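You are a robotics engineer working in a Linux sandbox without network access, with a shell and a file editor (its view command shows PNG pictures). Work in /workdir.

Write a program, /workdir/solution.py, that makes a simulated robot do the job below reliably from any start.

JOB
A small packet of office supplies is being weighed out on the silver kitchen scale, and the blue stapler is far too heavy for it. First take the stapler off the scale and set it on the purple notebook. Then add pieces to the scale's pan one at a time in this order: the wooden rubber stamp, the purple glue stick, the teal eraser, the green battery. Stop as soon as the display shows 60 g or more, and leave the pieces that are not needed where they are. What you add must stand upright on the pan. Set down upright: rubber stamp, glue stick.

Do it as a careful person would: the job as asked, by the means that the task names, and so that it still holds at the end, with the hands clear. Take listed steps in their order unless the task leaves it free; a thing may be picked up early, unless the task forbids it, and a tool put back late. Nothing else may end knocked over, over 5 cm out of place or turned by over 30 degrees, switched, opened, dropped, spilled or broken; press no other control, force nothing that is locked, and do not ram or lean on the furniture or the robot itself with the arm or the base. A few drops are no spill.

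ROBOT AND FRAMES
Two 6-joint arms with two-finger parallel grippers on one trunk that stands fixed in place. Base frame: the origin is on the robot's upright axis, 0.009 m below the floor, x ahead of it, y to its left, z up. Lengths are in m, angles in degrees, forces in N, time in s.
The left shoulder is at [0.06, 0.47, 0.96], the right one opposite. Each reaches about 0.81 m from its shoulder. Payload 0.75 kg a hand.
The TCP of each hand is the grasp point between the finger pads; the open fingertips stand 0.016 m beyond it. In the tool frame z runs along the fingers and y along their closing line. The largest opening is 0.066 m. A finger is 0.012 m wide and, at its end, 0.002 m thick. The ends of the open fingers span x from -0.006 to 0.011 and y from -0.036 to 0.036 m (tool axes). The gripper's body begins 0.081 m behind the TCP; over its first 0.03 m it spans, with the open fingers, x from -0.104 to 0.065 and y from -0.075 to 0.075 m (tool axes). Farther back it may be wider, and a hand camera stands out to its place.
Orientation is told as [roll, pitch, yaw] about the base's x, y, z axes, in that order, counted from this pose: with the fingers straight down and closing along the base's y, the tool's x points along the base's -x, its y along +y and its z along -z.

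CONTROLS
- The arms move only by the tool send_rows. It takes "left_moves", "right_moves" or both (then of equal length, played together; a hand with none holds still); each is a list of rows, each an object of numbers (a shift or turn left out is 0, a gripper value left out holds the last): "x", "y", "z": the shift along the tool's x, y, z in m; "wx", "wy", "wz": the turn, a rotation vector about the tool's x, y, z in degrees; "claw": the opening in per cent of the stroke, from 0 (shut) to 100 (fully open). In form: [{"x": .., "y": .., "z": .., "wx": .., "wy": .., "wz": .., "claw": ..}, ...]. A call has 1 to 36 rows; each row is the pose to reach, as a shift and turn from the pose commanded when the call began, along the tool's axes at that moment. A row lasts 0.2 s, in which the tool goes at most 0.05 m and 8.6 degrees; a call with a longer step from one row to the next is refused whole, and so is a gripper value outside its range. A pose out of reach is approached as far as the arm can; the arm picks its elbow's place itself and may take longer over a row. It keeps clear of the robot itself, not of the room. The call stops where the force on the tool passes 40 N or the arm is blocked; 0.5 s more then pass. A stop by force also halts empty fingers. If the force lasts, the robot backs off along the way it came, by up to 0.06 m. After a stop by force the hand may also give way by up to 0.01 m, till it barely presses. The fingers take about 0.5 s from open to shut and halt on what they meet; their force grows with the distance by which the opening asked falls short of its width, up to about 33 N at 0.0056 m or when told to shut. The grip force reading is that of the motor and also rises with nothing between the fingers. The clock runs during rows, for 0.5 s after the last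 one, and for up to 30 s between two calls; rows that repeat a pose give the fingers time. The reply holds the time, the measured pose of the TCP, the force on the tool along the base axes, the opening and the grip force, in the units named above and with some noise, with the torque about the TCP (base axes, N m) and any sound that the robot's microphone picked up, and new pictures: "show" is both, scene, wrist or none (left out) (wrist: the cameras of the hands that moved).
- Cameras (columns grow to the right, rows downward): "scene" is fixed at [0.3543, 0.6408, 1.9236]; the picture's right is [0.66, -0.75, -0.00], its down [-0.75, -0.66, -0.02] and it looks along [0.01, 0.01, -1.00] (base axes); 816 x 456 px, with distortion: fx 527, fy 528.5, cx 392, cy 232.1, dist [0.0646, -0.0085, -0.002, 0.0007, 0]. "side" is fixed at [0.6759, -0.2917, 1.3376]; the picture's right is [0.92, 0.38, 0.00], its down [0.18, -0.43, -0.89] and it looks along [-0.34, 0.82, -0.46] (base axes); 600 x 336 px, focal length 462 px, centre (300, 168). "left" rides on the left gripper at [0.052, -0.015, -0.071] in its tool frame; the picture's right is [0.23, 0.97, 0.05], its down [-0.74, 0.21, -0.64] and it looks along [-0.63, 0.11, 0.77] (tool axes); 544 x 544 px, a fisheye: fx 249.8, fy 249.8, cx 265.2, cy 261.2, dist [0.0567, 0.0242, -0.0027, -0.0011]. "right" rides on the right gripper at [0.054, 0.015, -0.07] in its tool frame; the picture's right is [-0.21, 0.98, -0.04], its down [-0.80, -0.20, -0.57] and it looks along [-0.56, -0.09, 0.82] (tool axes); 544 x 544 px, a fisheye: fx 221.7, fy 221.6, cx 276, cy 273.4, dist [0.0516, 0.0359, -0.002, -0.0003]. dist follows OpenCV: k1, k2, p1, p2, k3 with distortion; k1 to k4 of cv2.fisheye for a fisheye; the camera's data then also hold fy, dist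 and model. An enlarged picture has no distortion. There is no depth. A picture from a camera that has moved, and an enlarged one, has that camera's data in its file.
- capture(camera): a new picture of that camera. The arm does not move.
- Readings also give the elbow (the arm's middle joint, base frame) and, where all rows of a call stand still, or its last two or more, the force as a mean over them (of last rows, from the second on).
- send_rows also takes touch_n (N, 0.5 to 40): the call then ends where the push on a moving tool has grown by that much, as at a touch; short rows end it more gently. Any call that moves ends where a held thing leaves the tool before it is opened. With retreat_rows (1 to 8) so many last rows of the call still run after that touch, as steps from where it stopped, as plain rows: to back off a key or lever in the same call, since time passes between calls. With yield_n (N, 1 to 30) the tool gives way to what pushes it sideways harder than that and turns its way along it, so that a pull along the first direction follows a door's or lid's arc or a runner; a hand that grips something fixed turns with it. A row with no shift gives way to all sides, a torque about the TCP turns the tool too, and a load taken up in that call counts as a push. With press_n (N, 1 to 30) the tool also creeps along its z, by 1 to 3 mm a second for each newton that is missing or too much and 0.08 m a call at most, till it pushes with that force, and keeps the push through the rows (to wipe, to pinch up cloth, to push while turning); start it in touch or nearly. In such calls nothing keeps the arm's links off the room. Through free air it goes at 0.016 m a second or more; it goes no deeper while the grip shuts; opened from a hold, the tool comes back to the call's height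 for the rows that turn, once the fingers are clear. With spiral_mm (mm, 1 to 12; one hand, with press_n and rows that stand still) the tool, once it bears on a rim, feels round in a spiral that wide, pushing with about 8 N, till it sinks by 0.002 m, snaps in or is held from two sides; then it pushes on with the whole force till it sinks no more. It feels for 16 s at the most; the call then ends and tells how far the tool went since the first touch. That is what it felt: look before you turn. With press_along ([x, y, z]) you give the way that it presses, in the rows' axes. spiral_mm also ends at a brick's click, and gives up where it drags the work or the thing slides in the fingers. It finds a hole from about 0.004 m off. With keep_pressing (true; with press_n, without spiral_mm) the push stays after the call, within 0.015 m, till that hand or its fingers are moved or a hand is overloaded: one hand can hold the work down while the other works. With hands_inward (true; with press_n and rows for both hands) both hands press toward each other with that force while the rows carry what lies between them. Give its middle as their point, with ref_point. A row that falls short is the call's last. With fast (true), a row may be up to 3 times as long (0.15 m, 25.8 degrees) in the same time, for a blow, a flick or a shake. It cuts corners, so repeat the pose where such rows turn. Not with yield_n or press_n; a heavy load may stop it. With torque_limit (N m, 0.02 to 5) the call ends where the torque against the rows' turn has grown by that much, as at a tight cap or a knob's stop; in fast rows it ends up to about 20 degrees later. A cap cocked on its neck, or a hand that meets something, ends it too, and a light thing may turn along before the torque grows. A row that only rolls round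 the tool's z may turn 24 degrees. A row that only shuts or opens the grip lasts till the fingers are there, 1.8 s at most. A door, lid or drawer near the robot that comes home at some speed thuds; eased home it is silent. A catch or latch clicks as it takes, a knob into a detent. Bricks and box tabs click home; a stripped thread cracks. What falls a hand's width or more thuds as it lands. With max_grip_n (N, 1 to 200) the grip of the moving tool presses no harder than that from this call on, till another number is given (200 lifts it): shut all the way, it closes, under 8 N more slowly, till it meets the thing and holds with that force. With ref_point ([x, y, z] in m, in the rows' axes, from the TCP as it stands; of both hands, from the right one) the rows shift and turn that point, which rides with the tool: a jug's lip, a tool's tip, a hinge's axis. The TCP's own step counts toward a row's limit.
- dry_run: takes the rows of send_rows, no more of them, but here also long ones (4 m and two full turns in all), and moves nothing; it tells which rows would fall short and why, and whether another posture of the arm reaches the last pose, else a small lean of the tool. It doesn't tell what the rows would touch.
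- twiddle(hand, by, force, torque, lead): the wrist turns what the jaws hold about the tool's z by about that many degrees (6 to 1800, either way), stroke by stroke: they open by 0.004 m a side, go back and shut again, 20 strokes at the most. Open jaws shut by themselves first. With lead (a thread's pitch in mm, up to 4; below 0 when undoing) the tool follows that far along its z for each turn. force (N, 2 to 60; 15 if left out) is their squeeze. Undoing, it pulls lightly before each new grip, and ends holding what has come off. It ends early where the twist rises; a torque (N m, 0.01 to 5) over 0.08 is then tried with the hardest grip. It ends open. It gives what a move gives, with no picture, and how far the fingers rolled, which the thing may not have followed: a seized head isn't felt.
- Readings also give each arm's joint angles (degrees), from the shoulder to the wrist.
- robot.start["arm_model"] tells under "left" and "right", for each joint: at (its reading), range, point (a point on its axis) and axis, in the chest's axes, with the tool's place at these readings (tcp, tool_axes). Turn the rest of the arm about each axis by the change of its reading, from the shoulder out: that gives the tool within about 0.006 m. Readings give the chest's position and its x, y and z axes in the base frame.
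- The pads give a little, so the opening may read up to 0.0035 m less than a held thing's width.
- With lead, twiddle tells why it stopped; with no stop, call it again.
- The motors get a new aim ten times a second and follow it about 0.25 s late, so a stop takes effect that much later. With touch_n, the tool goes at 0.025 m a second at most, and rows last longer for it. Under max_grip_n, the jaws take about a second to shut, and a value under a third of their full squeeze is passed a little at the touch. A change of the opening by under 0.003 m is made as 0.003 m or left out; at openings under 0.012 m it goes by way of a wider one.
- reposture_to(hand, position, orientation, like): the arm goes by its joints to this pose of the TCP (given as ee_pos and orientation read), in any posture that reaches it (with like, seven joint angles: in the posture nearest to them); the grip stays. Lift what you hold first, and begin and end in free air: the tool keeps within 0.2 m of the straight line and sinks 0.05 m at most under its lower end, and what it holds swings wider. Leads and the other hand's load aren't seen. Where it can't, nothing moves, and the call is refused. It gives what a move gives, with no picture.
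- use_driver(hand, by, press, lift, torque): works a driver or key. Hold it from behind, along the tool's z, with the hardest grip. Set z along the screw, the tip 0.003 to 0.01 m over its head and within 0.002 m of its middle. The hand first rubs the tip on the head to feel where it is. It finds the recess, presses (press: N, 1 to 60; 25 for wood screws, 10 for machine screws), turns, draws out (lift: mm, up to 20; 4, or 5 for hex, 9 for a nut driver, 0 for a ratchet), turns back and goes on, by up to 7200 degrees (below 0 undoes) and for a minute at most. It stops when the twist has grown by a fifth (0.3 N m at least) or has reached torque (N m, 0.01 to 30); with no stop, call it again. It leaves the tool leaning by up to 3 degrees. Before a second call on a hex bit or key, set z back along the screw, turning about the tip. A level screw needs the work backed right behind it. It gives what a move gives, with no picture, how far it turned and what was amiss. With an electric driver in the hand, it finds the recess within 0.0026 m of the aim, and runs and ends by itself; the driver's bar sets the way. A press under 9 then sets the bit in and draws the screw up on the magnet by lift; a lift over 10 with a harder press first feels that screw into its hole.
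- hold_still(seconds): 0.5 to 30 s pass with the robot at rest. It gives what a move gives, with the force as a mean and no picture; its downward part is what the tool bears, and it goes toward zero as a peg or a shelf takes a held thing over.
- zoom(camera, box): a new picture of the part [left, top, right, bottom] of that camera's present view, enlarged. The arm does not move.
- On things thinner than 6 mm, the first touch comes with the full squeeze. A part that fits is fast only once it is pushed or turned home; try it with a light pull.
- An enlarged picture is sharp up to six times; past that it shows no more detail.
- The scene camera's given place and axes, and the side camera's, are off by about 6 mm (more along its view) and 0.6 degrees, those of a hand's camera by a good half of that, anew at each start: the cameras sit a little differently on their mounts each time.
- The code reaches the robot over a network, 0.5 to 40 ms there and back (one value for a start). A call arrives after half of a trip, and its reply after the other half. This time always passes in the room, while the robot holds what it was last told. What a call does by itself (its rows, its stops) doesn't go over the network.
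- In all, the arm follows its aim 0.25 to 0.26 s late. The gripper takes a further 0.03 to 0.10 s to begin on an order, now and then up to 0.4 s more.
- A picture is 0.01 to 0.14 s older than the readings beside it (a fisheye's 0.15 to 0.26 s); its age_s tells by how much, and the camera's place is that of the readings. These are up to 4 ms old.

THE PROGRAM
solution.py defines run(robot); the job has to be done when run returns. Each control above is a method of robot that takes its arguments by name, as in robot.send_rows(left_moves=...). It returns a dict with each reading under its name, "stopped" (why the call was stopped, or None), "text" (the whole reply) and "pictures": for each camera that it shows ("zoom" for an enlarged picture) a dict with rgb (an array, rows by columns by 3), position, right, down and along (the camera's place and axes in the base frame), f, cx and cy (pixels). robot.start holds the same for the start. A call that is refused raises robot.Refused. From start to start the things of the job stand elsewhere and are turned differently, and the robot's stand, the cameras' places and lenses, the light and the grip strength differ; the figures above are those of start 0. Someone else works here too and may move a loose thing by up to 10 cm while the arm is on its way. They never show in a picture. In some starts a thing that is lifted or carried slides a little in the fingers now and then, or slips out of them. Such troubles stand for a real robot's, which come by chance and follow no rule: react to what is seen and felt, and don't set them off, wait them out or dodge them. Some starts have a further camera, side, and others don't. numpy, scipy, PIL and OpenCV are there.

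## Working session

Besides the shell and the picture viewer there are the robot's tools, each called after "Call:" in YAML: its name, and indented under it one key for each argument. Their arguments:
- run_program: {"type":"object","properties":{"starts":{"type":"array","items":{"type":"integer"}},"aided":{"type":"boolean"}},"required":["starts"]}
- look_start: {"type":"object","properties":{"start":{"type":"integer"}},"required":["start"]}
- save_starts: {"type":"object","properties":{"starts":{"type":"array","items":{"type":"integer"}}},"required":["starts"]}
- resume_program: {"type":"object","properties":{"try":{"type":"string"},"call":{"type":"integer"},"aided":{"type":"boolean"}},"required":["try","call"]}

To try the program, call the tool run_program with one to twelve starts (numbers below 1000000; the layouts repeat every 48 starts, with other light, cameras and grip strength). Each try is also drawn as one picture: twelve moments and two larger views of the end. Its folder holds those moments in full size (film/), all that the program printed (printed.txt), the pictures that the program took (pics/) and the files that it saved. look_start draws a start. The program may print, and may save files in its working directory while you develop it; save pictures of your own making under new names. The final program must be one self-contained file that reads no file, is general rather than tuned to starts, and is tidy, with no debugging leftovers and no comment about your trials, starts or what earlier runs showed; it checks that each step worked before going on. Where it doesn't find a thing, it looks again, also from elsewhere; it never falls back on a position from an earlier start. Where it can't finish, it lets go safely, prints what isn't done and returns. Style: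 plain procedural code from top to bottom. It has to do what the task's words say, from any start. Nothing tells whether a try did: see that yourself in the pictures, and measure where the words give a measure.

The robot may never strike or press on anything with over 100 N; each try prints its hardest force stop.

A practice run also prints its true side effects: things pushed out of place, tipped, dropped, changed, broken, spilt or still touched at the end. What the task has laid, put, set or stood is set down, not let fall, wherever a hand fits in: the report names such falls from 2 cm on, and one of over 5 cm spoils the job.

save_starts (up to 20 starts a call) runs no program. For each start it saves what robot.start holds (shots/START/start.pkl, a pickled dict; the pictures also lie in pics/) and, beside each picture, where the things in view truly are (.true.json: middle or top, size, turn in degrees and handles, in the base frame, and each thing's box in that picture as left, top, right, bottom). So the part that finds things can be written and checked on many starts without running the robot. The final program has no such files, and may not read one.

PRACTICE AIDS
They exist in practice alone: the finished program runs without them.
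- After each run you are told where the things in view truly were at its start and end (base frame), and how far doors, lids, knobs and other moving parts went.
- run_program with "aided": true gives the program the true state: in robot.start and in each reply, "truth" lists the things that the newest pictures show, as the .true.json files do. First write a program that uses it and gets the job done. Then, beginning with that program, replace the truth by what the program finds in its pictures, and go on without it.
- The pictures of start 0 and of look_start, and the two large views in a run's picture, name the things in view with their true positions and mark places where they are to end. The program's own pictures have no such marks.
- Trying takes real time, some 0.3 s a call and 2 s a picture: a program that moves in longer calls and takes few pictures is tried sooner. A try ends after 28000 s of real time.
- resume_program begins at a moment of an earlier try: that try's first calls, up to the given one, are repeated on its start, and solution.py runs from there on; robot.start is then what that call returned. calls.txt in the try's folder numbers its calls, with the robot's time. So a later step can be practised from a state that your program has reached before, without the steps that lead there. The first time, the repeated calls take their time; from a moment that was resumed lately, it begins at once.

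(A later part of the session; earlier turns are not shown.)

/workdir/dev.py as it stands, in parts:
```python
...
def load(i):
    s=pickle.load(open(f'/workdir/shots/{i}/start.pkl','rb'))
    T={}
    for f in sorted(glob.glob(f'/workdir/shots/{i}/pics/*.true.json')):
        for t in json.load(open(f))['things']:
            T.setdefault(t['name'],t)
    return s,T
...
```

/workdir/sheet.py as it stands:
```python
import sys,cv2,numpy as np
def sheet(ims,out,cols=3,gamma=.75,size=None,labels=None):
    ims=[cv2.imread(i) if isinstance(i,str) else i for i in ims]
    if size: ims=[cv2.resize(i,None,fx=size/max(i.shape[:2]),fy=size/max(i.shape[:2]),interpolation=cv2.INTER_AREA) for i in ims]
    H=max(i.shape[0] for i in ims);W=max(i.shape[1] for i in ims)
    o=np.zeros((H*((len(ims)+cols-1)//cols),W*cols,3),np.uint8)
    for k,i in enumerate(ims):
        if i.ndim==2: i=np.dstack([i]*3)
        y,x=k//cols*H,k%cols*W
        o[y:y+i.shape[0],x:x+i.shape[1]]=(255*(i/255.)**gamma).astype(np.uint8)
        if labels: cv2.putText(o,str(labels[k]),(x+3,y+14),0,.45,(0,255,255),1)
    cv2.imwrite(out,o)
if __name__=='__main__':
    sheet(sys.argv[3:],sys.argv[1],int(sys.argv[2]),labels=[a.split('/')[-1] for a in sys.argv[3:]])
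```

View /workdir/tmp/a.png

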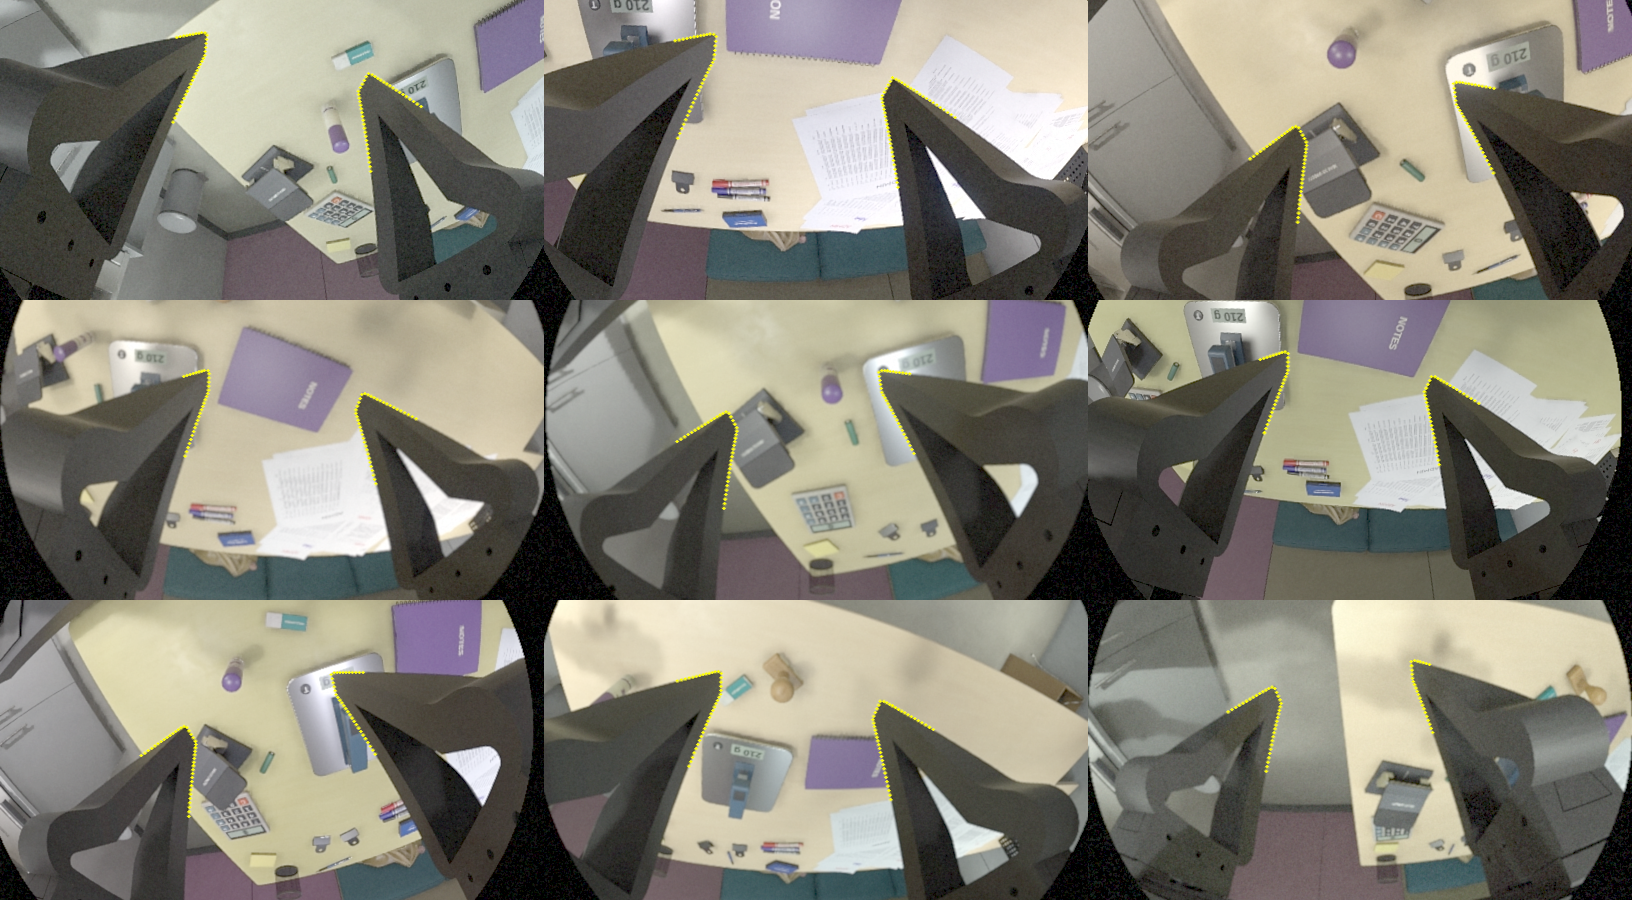

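```bash
cd /workdir && ls && wc -l src/*.py exp/*.py dev.py sheet.py && cat src/10_geom.py src/20_shapes.py src/30_camera.py
```

```text
an1.py
an2.py
an3.py
an4.py
an5.py
an6.py
an7.py
an8.py
dev.py
exp
pics
runs
sheet.py
shots
solution.py
src
start0
tmp
   70 src/10_geom.py
   49 src/20_shapes.py
  101 src/30_camera.py
  128 src/40_fit.py
   38 exp/e1.py
   50 exp/e2.py
   14 exp/kin.py
   28 exp/lib.py
   27 dev.py
   14 sheet.py
  519 total
import cv2
import numpy as np
from scipy import ndimage
from scipy.spatial import ConvexHull
from scipy.spatial.transform import Rotation

# ---------------------------------------------------------------- poses

UP = np.array([0.0, 0.0, 1.0])


def shift(x=0.0, y=0.0, z=0.0):
    pose = np.eye(4)
    pose[:3, 3] = x, y, z
    return pose


def turn(axis, degrees):
    i, j = {"x": (1, 2), "y": (2, 0), "z": (0, 1)}[axis]
    c, s = np.cos(np.radians(degrees)), np.sin(np.radians(degrees))
    pose = np.eye(4)
    pose[i, i], pose[i, j], pose[j, i], pose[j, j] = c, -s, s, c
    return pose


def frame(axes, origin):
    pose = np.eye(4)
    pose[:3, :3], pose[:3, 3] = axes, origin
    return pose


def inverse(pose):
    return frame(pose[:3, :3].T, -pose[:3, :3].T @ pose[:3, 3])


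def apply(pose, points):
    return np.asarray(points) @ pose[:3, :3].T + pose[:3, 3]


def unit(vectors):
    return vectors / (np.linalg.norm(vectors, axis=-1, keepdims=True) + 1e-12)


def nudge(step, pivot):
    """The motion that turns by step[3:] (radians) about pivot and shifts by step[:3]."""
    axes = Rotation.from_rotvec(step[3:]).as_matrix()
    return frame(axes, pivot + step[:3] - axes @ pivot)


def difference(a, b):
    """The shift and the turn (radians) that lead from pose a to pose b."""
    return np.r_[b[:3, 3] - a[:3, 3], Rotation.from_matrix(b[:3, :3] @ a[:3, :3].T).as_rotvec()]


def between(a, b, share):
    return nudge(share * difference(a, b), a[:3, 3]) @ a


def wrap(degrees):
    return (degrees + 180.0) % 360.0 - 180.0


def bearing(vector):
    return np.degrees(np.arctan2(vector[1], vector[0]))


def tilt(pose):
    return np.degrees(np.arccos(np.clip(pose[2, 2], -1, 1)))


# ---------------------------------------------------------------- shapes
# A shape is a list of convex parts. Sizes are given in mm from the middle of the foot.


def part(colour, points):
    points = np.asarray(points, float) / 1000
    hull = ConvexHull(points)
    points = points[hull.vertices]
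    middle = (points.min(0) + points.max(0)) / 2
    return {"colour": colour, "points": points, "planes": np.unique(hull.equations.round(6), axis=0),
            "middle": middle, "radius": np.linalg.norm(points - middle, axis=1).max()}


def slab(colour, length, width, low, high, corner=0.5, x=0, y=0):
    arc = np.radians([0, 30, 60, 90] if corner > 1 else [45])
    return part(colour, [(x + i * (length / 2 - corner + corner * np.cos(a)),
                          y + j * (width / 2 - corner + corner * np.sin(a)), z)
                         for i in (-1, 1) for j in (-1, 1) for a in arc for z in (low, high)])


def lathe(colour, profile, x=0, y=0):
    return part(colour, [(x + r * np.cos(a), y + r * np.sin(a), z)
                         for r, z in profile for a in np.radians(np.arange(0, 360, 22.5))])


def prism(colour, width, profile):
    return part(colour, [(i * width / 2, y, z) for y, z in profile for i in (-1, 1)])


SHAPES = {
    "scale": [slab("steel", 170, 220, 10, 18, 19),
              slab("display", 58, 26, 18, 18.4, y=-86),
              lathe("black", [(9, 18), (9, 20)], x=55, y=-86)],
    "notebook": [slab("purple", 148, 210, 12, 13, 4), slab(None, 146, 208, 0, 12)],
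    "stapler": [prism("blue", 30, [(-69, 35), (-70, 50), (-65, 55.5), (-27, 55.5), (64, 42), (69, 39), (68, 35)]),
                prism("blue", 38, [(-75, 0), (-75, 3), (-63, 9), (75, 10), (75, 0)]),
                prism(None, 20, [(-63, 21), (-63, 35), (66, 35), (66, 21)]),
                prism(None, 29, [(35, 10), (55, 32), (73, 32), (74, 10)])],
    "stamp": [lathe("wood", [(7.5, 36), (12.5, 50), (15, 58), (15.3, 63), (13, 71), (7, 76), (1, 78)]),
              lathe("wood", [(8.5, 17), (7.3, 36)]),
              slab("wood", 62, 32, 4, 17, 3),
              slab(None, 58, 28, 0, 4)],
    "glue stick": [lathe("purple", [(12.2, 58), (12.2, 93), (10.5, 96), (5, 97)]),
                   lathe("white", [(12, 0), (12, 58)])],
    "eraser": [slab("teal", 39, 22.5, 0, 12, x=-10), slab("white", 62, 21.5, 0, 11.5)],
    "battery": [lathe("green", [(7.2, 0), (7.2, 49.5)])],
}


# ---------------------------------------------------------------- cameras


def make_view(picture):
    """A picture with its camera's pose and its colours as brightness and two ratios, in logs."""
    view = dict(picture)
    axes = np.array([picture["right"], picture["down"], picture["along"]]).T
    view["pose"] = frame(Rotation.from_matrix(axes).as_matrix(), picture["position"])
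    logs = np.log(cv2.GaussianBlur(picture["rgb"].astype(np.float32), (0, 0), 0.7) + 8)
    view["colours"] = np.dstack([logs.mean(2), logs[..., 0] - logs[..., 1], logs[..., 2] - logs[..., 1]])
    return view


def project(view, points):
    x, y, z = np.moveaxis(apply(inverse(view["pose"]), points), -1, 0)
    if view.get("model") == "fisheye":
        r = np.hypot(x, y) + 1e-12
        angle = np.minimum(np.arctan2(r, z), 1.7)
        gain = angle * np.polyval([*view["dist"][::-1], 1], angle ** 2) / r
        u, v = x * gain, y * gain
    else:
        k1, k2, p1, p2, k3 = view.get("dist", np.zeros(5))
        x, y = x / np.maximum(z, 1e-3), y / np.maximum(z, 1e-3)
        rr = np.minimum(x * x + y * y, 2.0)
        gain = np.polyval([k3, k2, k1, 1], rr)
        u = x * gain + 2 * p1 * x * y + p2 * (rr + 2 * x * x)
        v = y * gain + 2 * p2 * x * y + p1 * (rr + 2 * y * y)
    return np.stack([view["cx"] + view["f"] * u, view["cy"] + view.get("fy", view["f"]) * v], -1)


def in_picture(view, pixels, margin=2):
    rows, columns = view["rgb"].shape[:2]
    inside = ((pixels >= margin) & (pixels <= [columns - 1 - margin, rows - 1 - margin])).all(-1)
    if view.get("model") == "fisheye":
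        inside &= np.linalg.norm(pixels - [view["cx"], view["cy"]], axis=-1) < 1.15 * view["f"] - margin
    return inside


def sample(image, pixels):
    pixels = np.asarray(pixels, np.float32)
    if pixels.ndim == 2:
        return sample(image, pixels[None])[0]
    return cv2.remap(image, pixels, None, cv2.INTER_LINEAR, borderMode=cv2.BORDER_REPLICATE)


def first_hit(piece, eye, targets):
    """Where rays from the eye enter a convex part, as a share of the way to their targets."""
    rays = targets - eye
    hit = np.full(len(rays), np.inf)
    to_middle = piece["middle"] - eye
    near = to_middle @ to_middle - (unit(rays) @ to_middle) ** 2 < piece["radius"] ** 2
    if near.any():
        slope = rays[near] @ piece["planes"][:, :3].T + 1e-15
        share = -(piece["planes"][:, :3] @ eye + piece["planes"][:, 3]) / slope
        enter = np.where(slope < 0, share, -np.inf).max(1)
        leave = np.where(slope > 0, share, np.inf).min(1)
        hit[near] = np.where((enter < leave) & (enter > 0), enter, np.inf)
    return hit


def silhouette(piece, eye, spacing):
    """Points along a part's outline as the eye sees it, and the outward direction at each."""
    rays = piece["points"] - eye
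    ahead = unit(unit(rays).mean(0))
    depth = rays @ ahead
    if depth.min() < 0.005:
        return np.zeros((0, 3)), np.zeros((0, 3))
    across = unit(np.cross(ahead, np.eye(3)[np.abs(ahead).argmin()]))
    flat = np.stack([rays @ across, rays @ np.cross(ahead, across)], 1) / depth[:, None]
    ring = rays[cv2.convexHull(flat.astype(np.float32), returnPoints=False)[:, 0]]
    following = np.roll(ring, -1, 0)
    ends = np.r_[0, np.cumsum(np.linalg.norm(unit(following) - unit(ring), axis=1))]
    count = int(np.clip(ends[-1] / spacing, 16, 90))
    place = np.interp((np.arange(count) + 0.5) / count * ends[-1], ends, np.arange(len(ends)))
    edge = place.astype(int)
    outward = unit(np.cross(following, ring))
    return eye + ring[edge] + (following - ring)[edge] * (place - edge)[:, None], outward[edge]


def outline(view, bodies, screens=()):
    """The visible outline of bodies (pairs of shape and pose): points, outward directions, colours."""
    eye = view["pose"][:3, 3]
    parts = [(piece, pose) for shape, pose in bodies for piece in shape]
    points, outward, owner = [np.zeros((0, 3))], [np.zeros((0, 3))], []
    for index, (piece, pose) in enumerate(parts):
        if piece["colour"]:
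            spots, normals = silhouette(piece, apply(inverse(pose), eye), 4 / view["f"])
            points.append(apply(pose, spots))
            outward.append(normals @ pose[:3, :3].T)
            owner += [index] * len(spots)
    points, outward, owner = np.vstack(points), np.vstack(outward), np.array(owner, int)
    colours = np.array([parts[index][0]["colour"] for index in owner], object)
    beside = points + outward * np.linalg.norm(points - eye, axis=1, keepdims=True) * 1.5 / view["f"]
    keep = in_picture(view, project(view, points))
    for index, (piece, pose) in enumerate(parts + [(piece, pose) for shape, pose in screens for piece in shape]):
        back = inverse(pose)
        hit = first_hit(piece, apply(back, eye), apply(back, beside))
        keep &= (owner == index) | ~((hit < 0.995) | ((hit < 9) & (colours == piece["colour"])))
    return points[keep], outward[keep], colours[keep]
```

```bash
cd /workdir && cat src/40_fit.py dev.py sheet.py exp/lib.py exp/kin.py
```

```text
# ---------------------------------------------------------------- colours and outline fitting


def ramp(values, low, high):
    return np.clip((values - low) / (high - low), 0, 1).astype(np.float32)


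def commonest(colours):
    """The colour in the densest cluster of hues."""
    colours = colours[::max(1, len(colours) // 600)]
    close = np.linalg.norm(colours[:, None, 1:] - colours[None, :, 1:], axis=2) < 0.05
    return np.median(colours[close[close.sum(1).argmax()]], 0)


def classify(view, desk, grey):
    """Gives the view a soft mask for each colour, from how desk and neutral grey look in it."""
    light = view["colours"][..., 0] - desk[0]
    red, blue = np.moveaxis(cv2.GaussianBlur(view["colours"], (0, 0), 0.6)[..., 1:] - grey[1:], -1, 0)
    desk_red, desk_blue = desk[1:] - grey[1:]
    hue, strength = np.degrees(np.arctan2(blue, red)), np.hypot(red, blue)
    off_desk = np.hypot(red - desk_red, blue - desk_blue)
    masks = {name: ramp(np.abs(wrap(hue - middle)), width + 8, width - 4) * ramp(strength, 0.5 * least, 1.2 * least)
             for name, middle, width, least in [("purple", 60, 30, 0.17), ("blue", 137, 25, 0.11),
                                                ("teal", 180, 14, 0.2), ("green", 214, 20, 0.18),
                                                ("wood", -54, 24, 0.25), ("display", 214, 35, 0.05)]}
    masks["wood"] *= ramp(red - desk_red - 0.3 * (blue - desk_blue), 0.05, 0.13)
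    masks["steel"] = masks["white"] = ramp(off_desk / (strength + off_desk + 1e-6), 0.4, 0.65) * ramp(strength, 0.2, 0.12)
    masks["black"] = ramp(light, -0.6, -1.0)
    masks["desk"] = ramp(off_desk / (strength + off_desk + 1e-6), 0.5, 0.38) * ramp(off_desk, 0.25, 0.17) * ramp(light, -1.2, -0.9)
    view.update(masks=masks, desk=desk, grey=grey, blurred={})


def mask_at(view, colours, pixels, blur=0):
    """The mask of each point's own colour at its pixels (points run along the first axis)."""
    values = np.zeros(pixels.shape[:-1], np.float32)
    for colour in set(colours):
        if (colour, blur) not in view["blurred"]:
            mask = view["masks"][colour]
            view["blurred"][colour, blur] = cv2.GaussianBlur(mask, (0, 0), blur) if blur else mask
        values[colours == colour] = sample(view["blurred"][colour, blur], pixels[colours == colour])
    return values


def picture_motion(view, points, outward, pivot):
    """Pixels of outline points, their normals, and how they move with a shift and a turn about pivot."""
    pixels = project(view, points)
    by_shift = np.stack([(project(view, points + 1e-5 * axis) - pixels) / 1e-5 for axis in np.eye(3)], -1)
    by_turn = np.cross((points - pivot)[:, None], by_shift)
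    tangent = unit(np.einsum("nij,nj->ni", by_shift, np.cross(points - view["pose"][:3, 3], outward)))
    return pixels, tangent[:, ::-1] * [1, -1], np.concatenate([by_shift, by_turn], -1)


def find_edges(view, pixels, normals, colours, reach):
    """The distance along each normal to the nearest clear edge of that colour, and how clear it is."""
    steps = np.arange(-reach - 3, reach + 4)
    lines = pixels[:, None] + normals[:, None] * steps[:, None]
    rgb = ndimage.gaussian_filter1d(sample(view["rgb"], lines).astype(float), 0.7, axis=1)
    mask = mask_at(view, colours, lines)
    change = rgb[:, 2:] - rgb[:, :-2]
    slope = np.linalg.norm(change - 0.5 * change.mean(2, keepdims=True), axis=2)[:, 1:-1]
    slope /= rgb.mean((1, 2))[:, None] + 10
    step = np.clip((mask[:, :-6] + mask[:, 1:-5] - mask[:, 5:-1] - mask[:, 6:]) / 2, 0, 1)
    before, here, after = slope[:, :-2], slope[:, 1:-1], slope[:, 2:]
    clear = (here >= before) * (here >= after) * here / (here + 0.06) * ramp(step, 0.05, 0.5)
    best = (clear * (1 - 0.35 * np.abs(steps[3:-3]) / reach)).argmax(1)
    at = np.arange(len(best)), best
    fine = (after[at] - before[at]) / (4 * here[at] - 2 * after[at] - 2 * before[at] + 1e-9)
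    return best - reach + np.clip(fine, -0.5, 0.5), clear[at]


def search(view, bodies, screens, pivot, spread):
    """A wide random search for the motion (in units of spread) that lays the outlines on their colours."""
    points, outward, colours = outline(view, bodies, screens)
    if len(points) < 8:
        return np.zeros(6)
    pixels, normals, motion = picture_motion(view, points, outward, pivot)
    motion = motion @ spread
    random = np.random.default_rng(0)
    mean, root = np.zeros(6), np.eye(6) * 1.3
    for blur in (8, 8, 4, 4, 2, 2):
        tries = mean + random.normal(size=(400, 6)) @ root.T
        moved = pixels[:, None] + np.swapaxes(motion @ tries.T, 1, 2)
        gap = normals[:, None] * (blur + 1)
        contrast = mask_at(view, colours, moved - gap, blur) - mask_at(view, colours, moved + gap, blur)
        best = tries[np.argsort(0.003 * (tries ** 2).sum(1) - contrast.mean(0))[:40]]
        mean, root = best.mean(0), np.linalg.cholesky(np.cov(best.T) * 1.5 + 1e-4 * np.eye(6))
    return mean


def fit(view, bodies, screens, pivot, spread, wide=False):
    """The common motion of the bodies that lays their outlines on the picture's edges.

    The columns of spread are the motions (shift, then turn about pivot) that count as one standard deviation.
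    """
    amount = search(view, bodies, screens, pivot, spread) if wide else np.zeros(6)
    for reach in (10, 6, 4, 3):
        move = nudge(spread @ amount, pivot)
        points, outward, colours = outline(view, [(shape, move @ pose) for shape, pose in bodies], screens)
        if len(points) < 8:
            break
        pixels, normals, motion = picture_motion(view, points, outward, apply(move, pivot))
        distance, clear = find_edges(view, pixels, normals, colours, reach)
        rows = np.einsum("ni,nij->nj", normals, motion) @ spread
        change = np.zeros(6)
        for width in (reach, reach / 2, reach / 3, reach / 3):
            weights = clear / (1 + ((distance - rows @ change) / width) ** 2) ** 2 / 4
            change = np.linalg.solve(rows.T * weights @ rows + np.eye(6), rows.T @ (weights * distance) - amount)
        amount += change
    return nudge(spread @ amount, pivot)


def agreement(view, bodies, screens=(), slack=0.001):
    """The share of the visible outline that lies on an edge of its colour, and the number of points."""
    points, outward, colours = outline(view, bodies, screens)
    sure = colours != "white"
    if sure.sum() < 6:
        return 0.0, 0
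    pixels, normals, _ = picture_motion(view, points, outward, np.zeros(3))
    allowed = np.clip(slack * view["f"] / np.linalg.norm(points - view["pose"][:3, 3], axis=1), 0.5, 4) + 0.8
    distance, clear = find_edges(view, pixels, normals, colours, int(allowed.max()) + 2)
    return float(((np.abs(distance) < allowed) & (clear > 0.2))[sure].mean()), int(sure.sum())


def spread_of(shift_mm, turn_degrees, axes=np.eye(3)):
    sizes = np.r_[np.ones(3) * shift_mm / 1000, np.radians(np.ones(3) * turn_degrees)]
    return np.kron(np.eye(2), axes) * sizes


import pickle, json, glob, numpy as np
def load(i):
    s=pickle.load(open(f'/workdir/shots/{i}/start.pkl','rb'))
    T={}
    for f in sorted(glob.glob(f'/workdir/shots/{i}/pics/*.true.json')):
        for t in json.load(open(f))['things']:
            T.setdefault(t['name'],t)
    return s,T
import cv2
from sheet import sheet
np.set_printoptions(precision=3,suppress=True,linewidth=200)
for _f in sorted(glob.glob('/workdir/src/*.py')): exec(compile(open(_f).read(),_f,'exec'))
NAMES={'kitchen scale':'scale','notebook':'notebook','stapler':'stapler','rubber stamp':'stamp','glue stick':'glue stick','eraser':'eraser','battery':'battery'}
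def true_poses(T):
    out={}
    for k,n in NAMES.items():
        if k not in T: continue
        t=T[k]; P=shift(*t['centre'][:2],t['foot_top_z'][0])@turn('z',t['yaw'])
        if n=='battery': P=shift(*t['centre'])@turn('z',t['yaw'])@turn('x',90)@shift(z=-.025)
        if n=='notebook': P=P@shift(x=.0035)
        out[n]=P
    return out
def draw(view,bodies,screens=(),img=None,col=(0,255,255),k=1):
    if img is None: img=cv2.resize(np.ascontiguousarray(view['rgb'][...,::-1]),None,fx=k,fy=k,interpolation=cv2.INTER_CUBIC)
    P,N,C=outline(view,bodies,screens)
    for u in project(view,P): cv2.circle(img,tuple((((u+.5)*k-.5)*16).astype(int).tolist()),16,col,-1,cv2.LINE_AA,4)
    return img
import sys,cv2,numpy as np
def sheet(ims,out,cols=3,gamma=.75,size=None,labels=None):
    ims=[cv2.imread(i) if isinstance(i,str) else i for i in ims]
    if size: ims=[cv2.resize(i,None,fx=size/max(i.shape[:2]),fy=size/max(i.shape[:2]),interpolation=cv2.INTER_AREA) for i in ims]
    H=max(i.shape[0] for i in ims);W=max(i.shape[1] for i in ims)
    o=np.zeros((H*((len(ims)+cols-1)//cols),W*cols,3),np.uint8)
    for k,i in enumerate(ims):
        if i.ndim==2: i=np.dstack([i]*3)
        y,x=k//cols*H,k%cols*W
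        o[y:y+i.shape[0],x:x+i.shape[1]]=(255*(i/255.)**gamma).astype(np.uint8)
        if labels: cv2.putText(o,str(labels[k]),(x+3,y+14),0,.45,(0,255,255),1)
    cv2.imwrite(out,o)
if __name__=='__main__':
    sheet(sys.argv[3:],sys.argv[1],int(sys.argv[2]),labels=[a.split('/')[-1] for a in sys.argv[3:]])
import numpy as np, cv2, pickle, time
from scipy.spatial.transform import Rotation as Rot
DOWN=np.diag([-1.,1.,-1.])
S={}
LOG=[]
def note(r,tag=''):
    for k,v in r.items():
        if k not in('pictures','text'): S[k]=v
    LOG.append((tag,r)); return r
def pose(h):
    return np.array(S[h+'_ee_pos']),Rot.from_euler('xyz',S[h+'_orientation'],degrees=True).as_matrix()@DOWN
def rz(a): return Rot.from_euler('z',a,degrees=True).as_matrix()
def ori(yaw,pitch=0,roll=0): return rz(yaw)@Rot.from_euler('x',roll,degrees=True).as_matrix()@Rot.from_euler('y',-pitch,degrees=True).as_matrix()@DOWN
def rows(h,p,R,claw=None,step=.035,ang=7):
    p0,R0=pose(h); d=R0.T@(np.array(p)-p0); w=Rot.from_matrix(R0.T@R).as_rotvec(degrees=True)
    n=int(max(1,np.ceil(np.linalg.norm(d)/step),np.ceil(np.linalg.norm(w)/ang)))
    out=[]
    for i in range(1,n+1):
        r=dict(zip(['x','y','z','wx','wy','wz'],map(float,np.r_[d,w]*i/n)))
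        if claw is not None: r['claw']=claw
        out.append(r)
    return out
def move(robot,h,p,R,claw=None,tag='',step=.035,**kw):
    r=note(robot.send_rows(**{h+'_moves':rows(h,p,R,claw,step)},**kw),tag)
    q,Q=pose(h)
    print(tag,h,'t',r['clock'],'err',np.round((q-p)*1000,1),np.round(Rot.from_matrix(Q@R.T).as_rotvec(degrees=True),1),'F',r[h+'_contact_force'],'open',r[h+'_opening'],r[h+'_grip_force'],'q',r[h+'_joint angles'],r['stopped'])
    return r
def dump(): pickle.dump(LOG,open('log.pkl','wb'))
L1,L2,L3,BEND=0.3059,0.3,0.2,np.radians(11.25)
def shoulder(h): return np.array([.06,.47 if h=='left' else -.47,.96])
def RZ(a): return Rot.from_rotvec([0,0,a]).as_matrix()
def RY(a): return Rot.from_rotvec([0,a,0]).as_matrix()
def ik(h,p,R):
    w=np.array(p)-L3*R[:,2]-shoulder(h); r=np.hypot(w[0],w[1]); d=np.linalg.norm(w)
    if d>L1+L2: return None
    q1=np.arctan2(w[1],w[0]); e=np.arccos((d*d-L1*L1-L2*L2)/(2*L1*L2))
    a=np.arctan2(r,w[2])-np.arctan2(L2*np.sin(e),L1+L2*np.cos(e))
    M=(RZ(q1)@RY(a+e)).T@R
    return np.array([q1,a,e,np.arctan2(M[1,2],M[0,2]),np.arccos(M[2,2]),np.arctan2(M[2,1],-M[2,0])])
def fk(h,q):
    A=RZ(q[0])@RY(q[1]); B=A@RY(q[2]); R=B@RZ(q[3])@RY(q[4])@RZ(q[5])
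    return shoulder(h)+L1*A[:,2]+L2*B[:,2]+L3*R[:,2],R
```

View /workdir/start0/pics/000_scene.png

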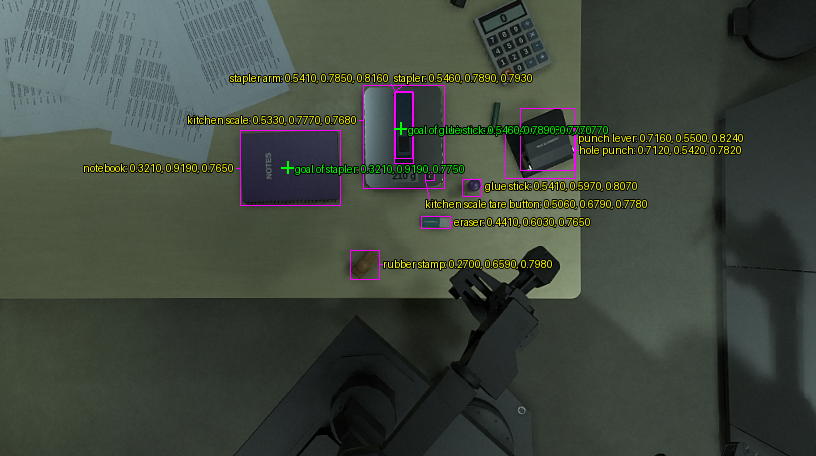

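View /workdir/start0/pics/000_side.png

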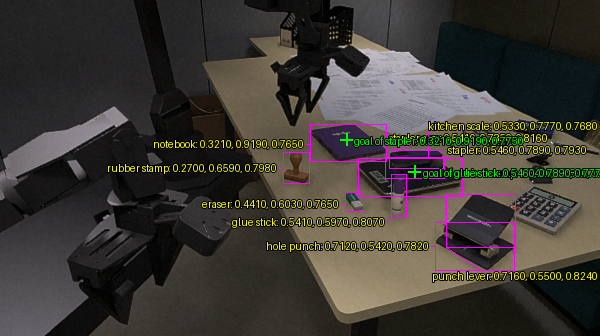

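```bash
cd /workdir && cat exp/e2.py && ls runs runs/006_start1 runs/006_start1/film shots/1 shots/1/pics && python -c "
from dev import *
s,T=load(1)
for k,v in T.items(): print(k,v)
print(s.keys())
print({k:(v if k!='rgb' else v.shape) for k,v in s['pictures']['scene'].items()})
"
```

```text
CMD={}
def proj(p,X):
    d=np.array(X)-p['position']; c=np.array([d@p['right'],d@p['down'],d@p['along']])
    return np.array([p['cx']+p['f']*c[0]/c[2],p['cy']+p['f']*c[1]/c[2]]),p['f']/c[2]
def zoomat(robot,cam,X,half,tag):
    if cam not in robot.start['pictures']: return
    p=robot.start['pictures'][cam]; u,s=proj(p,X); H,W=p['rgb'].shape[:2]
    b=[int(max(0,u[0]-half*s)),int(max(0,u[1]-half*s)),int(min(W,u[0]+half*s)),int(min(H,u[1]+half*s))]
    try: return note(robot.zoom(camera=cam,box=b),tag)
    except robot.Refused as e: print('refused',tag,e)
def cmove(robot,h,p,R,tag='',step=.035,rest=1,claw=None,**kw):
    p0,R0=CMD[h]; d=R0.T@(np.array(p)-p0); w=Rot.from_matrix(R0.T@R).as_rotvec(degrees=True)
    n=int(max(2,np.ceil(np.linalg.norm(d)/step),np.ceil(np.linalg.norm(w)/7)))
    rr=[dict(zip(['x','y','z','wx','wy','wz'],map(float,np.r_[d,w]*min(1,i/n)))) for i in range(1,n+1+rest)]
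    if claw is not None:
        for r in rr: r['claw']=claw
    r=robot.send_rows(**{h+'_moves':rr},**kw); CMD[h]=(np.array(p),R); r['cmd']=(h,np.array(p),R); note(r,tag)
    q,Q=pose(h)
    print(tag,h,r['clock'],np.round((q-p)*1000,1),r[h+'_contact_force'],r['stopped'])
    return r
def run(robot):
    note(robot.start,'start'); rng=np.random.default_rng(1)
    for h in('left','right'): CMD[h]=(pose(h)[0],ori(0))
    park={'left':[.2,.72,1.08],'right':[.3,-.55,1.05]}
    T={t['name']:t for t in robot.start['truth']}
    far=T['stapler']['centre'][1]>.25
    park['left']=[.15,.15,1.08] if far else [.25,.65,1.05]
    for h in park: cmove(robot,h,park[h],ori(0),'park')
    r=note(robot.capture(camera='scene'),'scene'); T.update({t['name']:t for t in r['truth']})
    for n,h in [('kitchen scale',.14),('rubber stamp',.07),('glue stick',.08)]:
        zoomat(robot,'scene',T[n]['centre'],h,'scene '+n)
    zoomat(robot,'side',T['stapler']['centre'],.06,'side stapler')
    st=T['stapler']
    for h in (['left'] if far else ['left','right']):
        for n in ['stapler','notebook','rubber stamp','glue stick']:
            c=np.array(T[n]['centre']); d=c-shoulder(h); az=np.degrees(np.arctan2(d[1],d[0]))
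            c[2]=T[n]['foot_top_z'][1]+{'stapler':.06,'notebook':.07}.get(n,.05)
            yaw=st['yaw']+90 if n=='stapler' else az
            ok=[t for t in range(0,50,5) if np.linalg.norm(c-L3*ori(yaw,t)[:,2]-shoulder(h)+[0,0,.04])<.595]
            if not ok: continue
            R=ori(yaw,ok[0])
            cmove(robot,h,np.r_[c[:2],.94],R,'over '+n,show='wrist')
            cmove(robot,h,c,R,'hover '+n,step=.015,show='wrist')
            for k in range(8):
                p=c+rng.normal(size=3)*[.004,.004,.004]+[0,0,.008]
                cmove(robot,h,p,Rot.from_rotvec(rng.normal(size=3)*.015).as_matrix()@R,'jig '+n,**({'show':'wrist'} if k in(6,7) else {}))
            if n=='stapler': zoomat(robot,'side',c-R[:,2]*.07,.13,'side hand')
            cmove(robot,h,np.r_[c[:2],.94],R,'up')
        cmove(robot,h,park[h],ori(0),'park')
    dump()
runs:
004_start1
005_start5
006_start1
006_start10
006_start2
006_start4
006_start7
006_start8

runs/006_start1:
calls.txt
film
film.png
log.pkl
pics
printed.txt
solution.py

runs/006_start1/film:
00_0s.png
01_7s.png
02_13s.png
03_25s.png
04_30s.png
05_41s.png
06_48s.png
07_61s.png
08_66s.png
09_77s.png
10_82s.png
11_90s.png

shots/1:
pics
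start.pkl

shots/1/pics:
000_left.json
000_left.png
000_left.true.json
000_right.json
000_right.png
000_right.true.json
000_scene.json
000_scene.png
000_scene.true.json
000_side.json
000_side.png
000_side.true.json
stapler {'name': 'stapler', 'centre': [0.549, -0.007, 0.778], 'size': [0.038, 0.15, 0.032], 'yaw': -86.0, 'tilt': 0, 'foot_top_z': [0.762, 0.794], 'box': [74, 170, 109, 201]}
notebook {'name': 'notebook', 'centre': [0.417, 0.208, 0.751], 'size': [0.155, 0.21, 0.013], 'yaw': -174.0, 'tilt': 0, 'foot_top_z': [0.744, 0.757], 'box': [170, 79, 381, 219]}
rubber stamp {'name': 'rubber stamp', 'centre': [0.232, 0.098, 0.783], 'size': [0.062, 0.032, 0.078], 'yaw': -15.0, 'tilt': 0, 'foot_top_z': [0.744, 0.822], 'handles': [[0.232, 0.098, 0.805]], 'box': [174, -40, 233, 4]}
kitchen scale pan {'name': 'kitchen scale pan', 'top': [0.549, -0.007, 0.762], 'size': [0.146, 0.14], 'yaw': -86.0}
glue stick {'name': 'glue stick', 'centre': [0.374, -0.197, 0.793], 'size': [0.025, 0.024, 0.097], 'yaw': 172.0, 'tilt': 0, 'foot_top_z': [0.744, 0.841]}
punch lever {'name': 'punch lever', 'centre': [0.526, -0.276, 0.81], 'handles': [[0.555, -0.268, 0.825]], 'moves': 'turns', 'axis': [-0.28, 0.96, 0.0], 'pivot': [0.48, -0.29, 0.785], 'now': -0.0, 'shut_open': [0.0, 30.0], 'box': [-37, 209, -31, 232]}
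kitchen scale tare button {'name': 'kitchen scale tare button', 'centre': [0.449, -0.069, 0.763], 'handles': [[0.449, -0.069, 0.765]], 'moves': 'slides', 'axis': [0.0, 0.0, -1.0], 'now': -0.0, 'shut_open': [0.0, 0.002], 'box': [42, 144, 59, 163]}
eraser {'name': 'eraser', 'centre': [0.336, -0.082, 0.75], 'size': [0.062, 0.022, 0.012], 'yaw': -53.0, 'tilt': 0, 'foot_top_z': [0.744, 0.756], 'box': [13, 26, 78, 94]}
hole punch {'name': 'hole punch', 'centre': [0.517, -0.279, 0.768], 'size': [0.116, 0.104, 0.047], 'yaw': -74.0, 'tilt': 0, 'foot_top_z': [0.744, 0.791], 'box': [-36, 131, 17, 220]}
stapler arm {'name': 'stapler arm', 'centre': [0.542, -0.008, 0.801], 'handles': [[0.504, -0.01, 0.818]], 'moves': 'turns', 'axis': [0.07, -1.0, 0.0], 'pivot': [0.611, -0.003, 0.786], 'now': -0.0, 'shut_open': [0.0, 6.0], 'box': [58, 188, 92, 206]}
battery {'name': 'battery', 'centre': [0.592, -0.169, 0.751], 'size': [0.014, 0.014, 0.05], 'yaw': -62.0, 'tilt': 90, 'foot_top_z': [0.743, 0.759]}
kitchen scale {'name': 'kitchen scale', 'centre': [0.531, -0.009, 0.753], 'size': [0.17, 0.22, 0.018], 'yaw': -86.0, 'tilt': 0, 'foot_top_z': [0.744, 0.762], 'box': [21, 106, 172, 275]}
clear key {'name': 'clear key', 'centre': [0.672, -0.246, 0.76], 'handles': [[0.672, -0.246, 0.762]], 'moves': 'slides', 'axis': [0.0, 0.0, -1.0], 'now': -0.0, 'shut_open': [0.0, 0.002]}
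one key {'name': 'one key', 'centre': [0.689, -0.227, 0.76], 'handles': [[0.689, -0.227, 0.762]], 'moves': 'slides', 'axis': [0.0, 0.0, -1.0], 'now': -0.0, 'shut_open': [0.0, 0.002]}
zero key {'name': 'zero key', 'centre': [0.692, -0.264, 0.76], 'handles': [[0.692, -0.264, 0.762]], 'moves': 'slides', 'axis': [0.0, 0.0, -1.0], 'now': -0.0, 'shut_open': [0.0, 0.002]}
four key {'name': 'four key', 'centre': [0.706, -0.208, 0.76], 'handles': [[0.706, -0.208, 0.762]], 'moves': 'slides', 'axis': [0.0, 0.0, -1.0], 'now': -0.0, 'shut_open': [0.0, 0.002]}
dict_keys(['stopped', 'text', 'clock', 'left_ee_pos', 'left_orientation', 'left_contact_force', 'left_torque', 'left_opening', 'left_grip_force', 'left_joint angles', 'left_elbow', 'right_ee_pos', 'right_orientation', 'right_contact_force', 'right_torque', 'right_opening', 'right_grip_force', 'right_joint angles', 'right_elbow', 'chest position', 'chest axes', 'pictures', 'arm_model'])
{'position': array([ 0.103, -0.159,  1.695]), 'right': array([ 0.776, -0.63 ,  0.   ]), 'down': array([-0.589, -0.726, -0.355]), 'along': array([ 0.224,  0.276, -0.935]), 'f': 598.8, 'cx': 405.0, 'cy': 228.2, 'fy': 597.9, 'dist': array([ 0.075, -0.004,  0.002,  0.003,  0.   ]), 'model': 'radial', 'age_s': 0.074, 'rgb': (456, 816, 3)}
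```

```bash
cd /workdir && python - <<'E'
from dev import *
ims=[]
for s in (1,2,4,7,8,10):
    L=pickle.load(open(f'runs/006_start{s}/log.pkl','rb'))
    for t,r in L:
        if t=='scene': ims.append(r['pictures']['scene']['rgb'][...,::-1])
        if t=='scene kitchen scale' and s==1: print({k:(v if k!='rgb' else v.shape) for k,v in r['pictures']['zoom'].items()}); print(r['text'][:600])
sheet(ims,'tmp/a.png',2,gamma=.7)
s,T=load(1); print(s['arm_model']['left'])
E
```

```text
{'position': array([ 0.103, -0.159,  1.695]), 'right': array([ 0.776, -0.63 ,  0.   ]), 'down': array([-0.589, -0.726, -0.355]), 'along': array([ 0.224,  0.276, -0.935]), 'f': 1644.5, 'cx': 28.9, 'cy': 269.2, 'age_s': 0.088, 'rgb': (453, 816, 3)}
2.75 times; it has an f, cx and cy of its own
{'at': [42.83, 16.74, 0.0, 81.79, 0.0, 82.2, 42.74], 'range': [[-175.0, 175.0], [-104.0, 70.0], [0.0, 0.0], [2.0, 178.0], [-175.0, 175.0], [-105.0, 126.0], [-175.0, 175.0]], 'point': [[0.06, 0.47, -0.048], [0.06, 0.47, 0.0], [0.06, 0.47, 0.0], [0.1652, 0.3725, 0.2701], [0.3103, 0.238, 0.2405], [0.3828, 0.1708, 0.2256], [0.3818, 0.1717, 0.1209]], 'axis': [[0.0, 0.0, -1.0], [0.6798, 0.7334, 0.0], [0.0, 0.0, 0.0], [0.6798, 0.7334, 0.0], [-0.7253, 0.6723, 0.1483], [0.6798, 0.7334, -0.0001], [0.0094, -0.0086, 0.9999]], 'slides': [False, False, False, False, False, False, False], 'tcp': [0.381, 0.1725, 0.0259], 'tool_axes': [[-1.0, 0.0007, 0.0086], [0.0008, 1.0, 0.0086], [-0.0086, 0.0086, -0.9999]]}
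```

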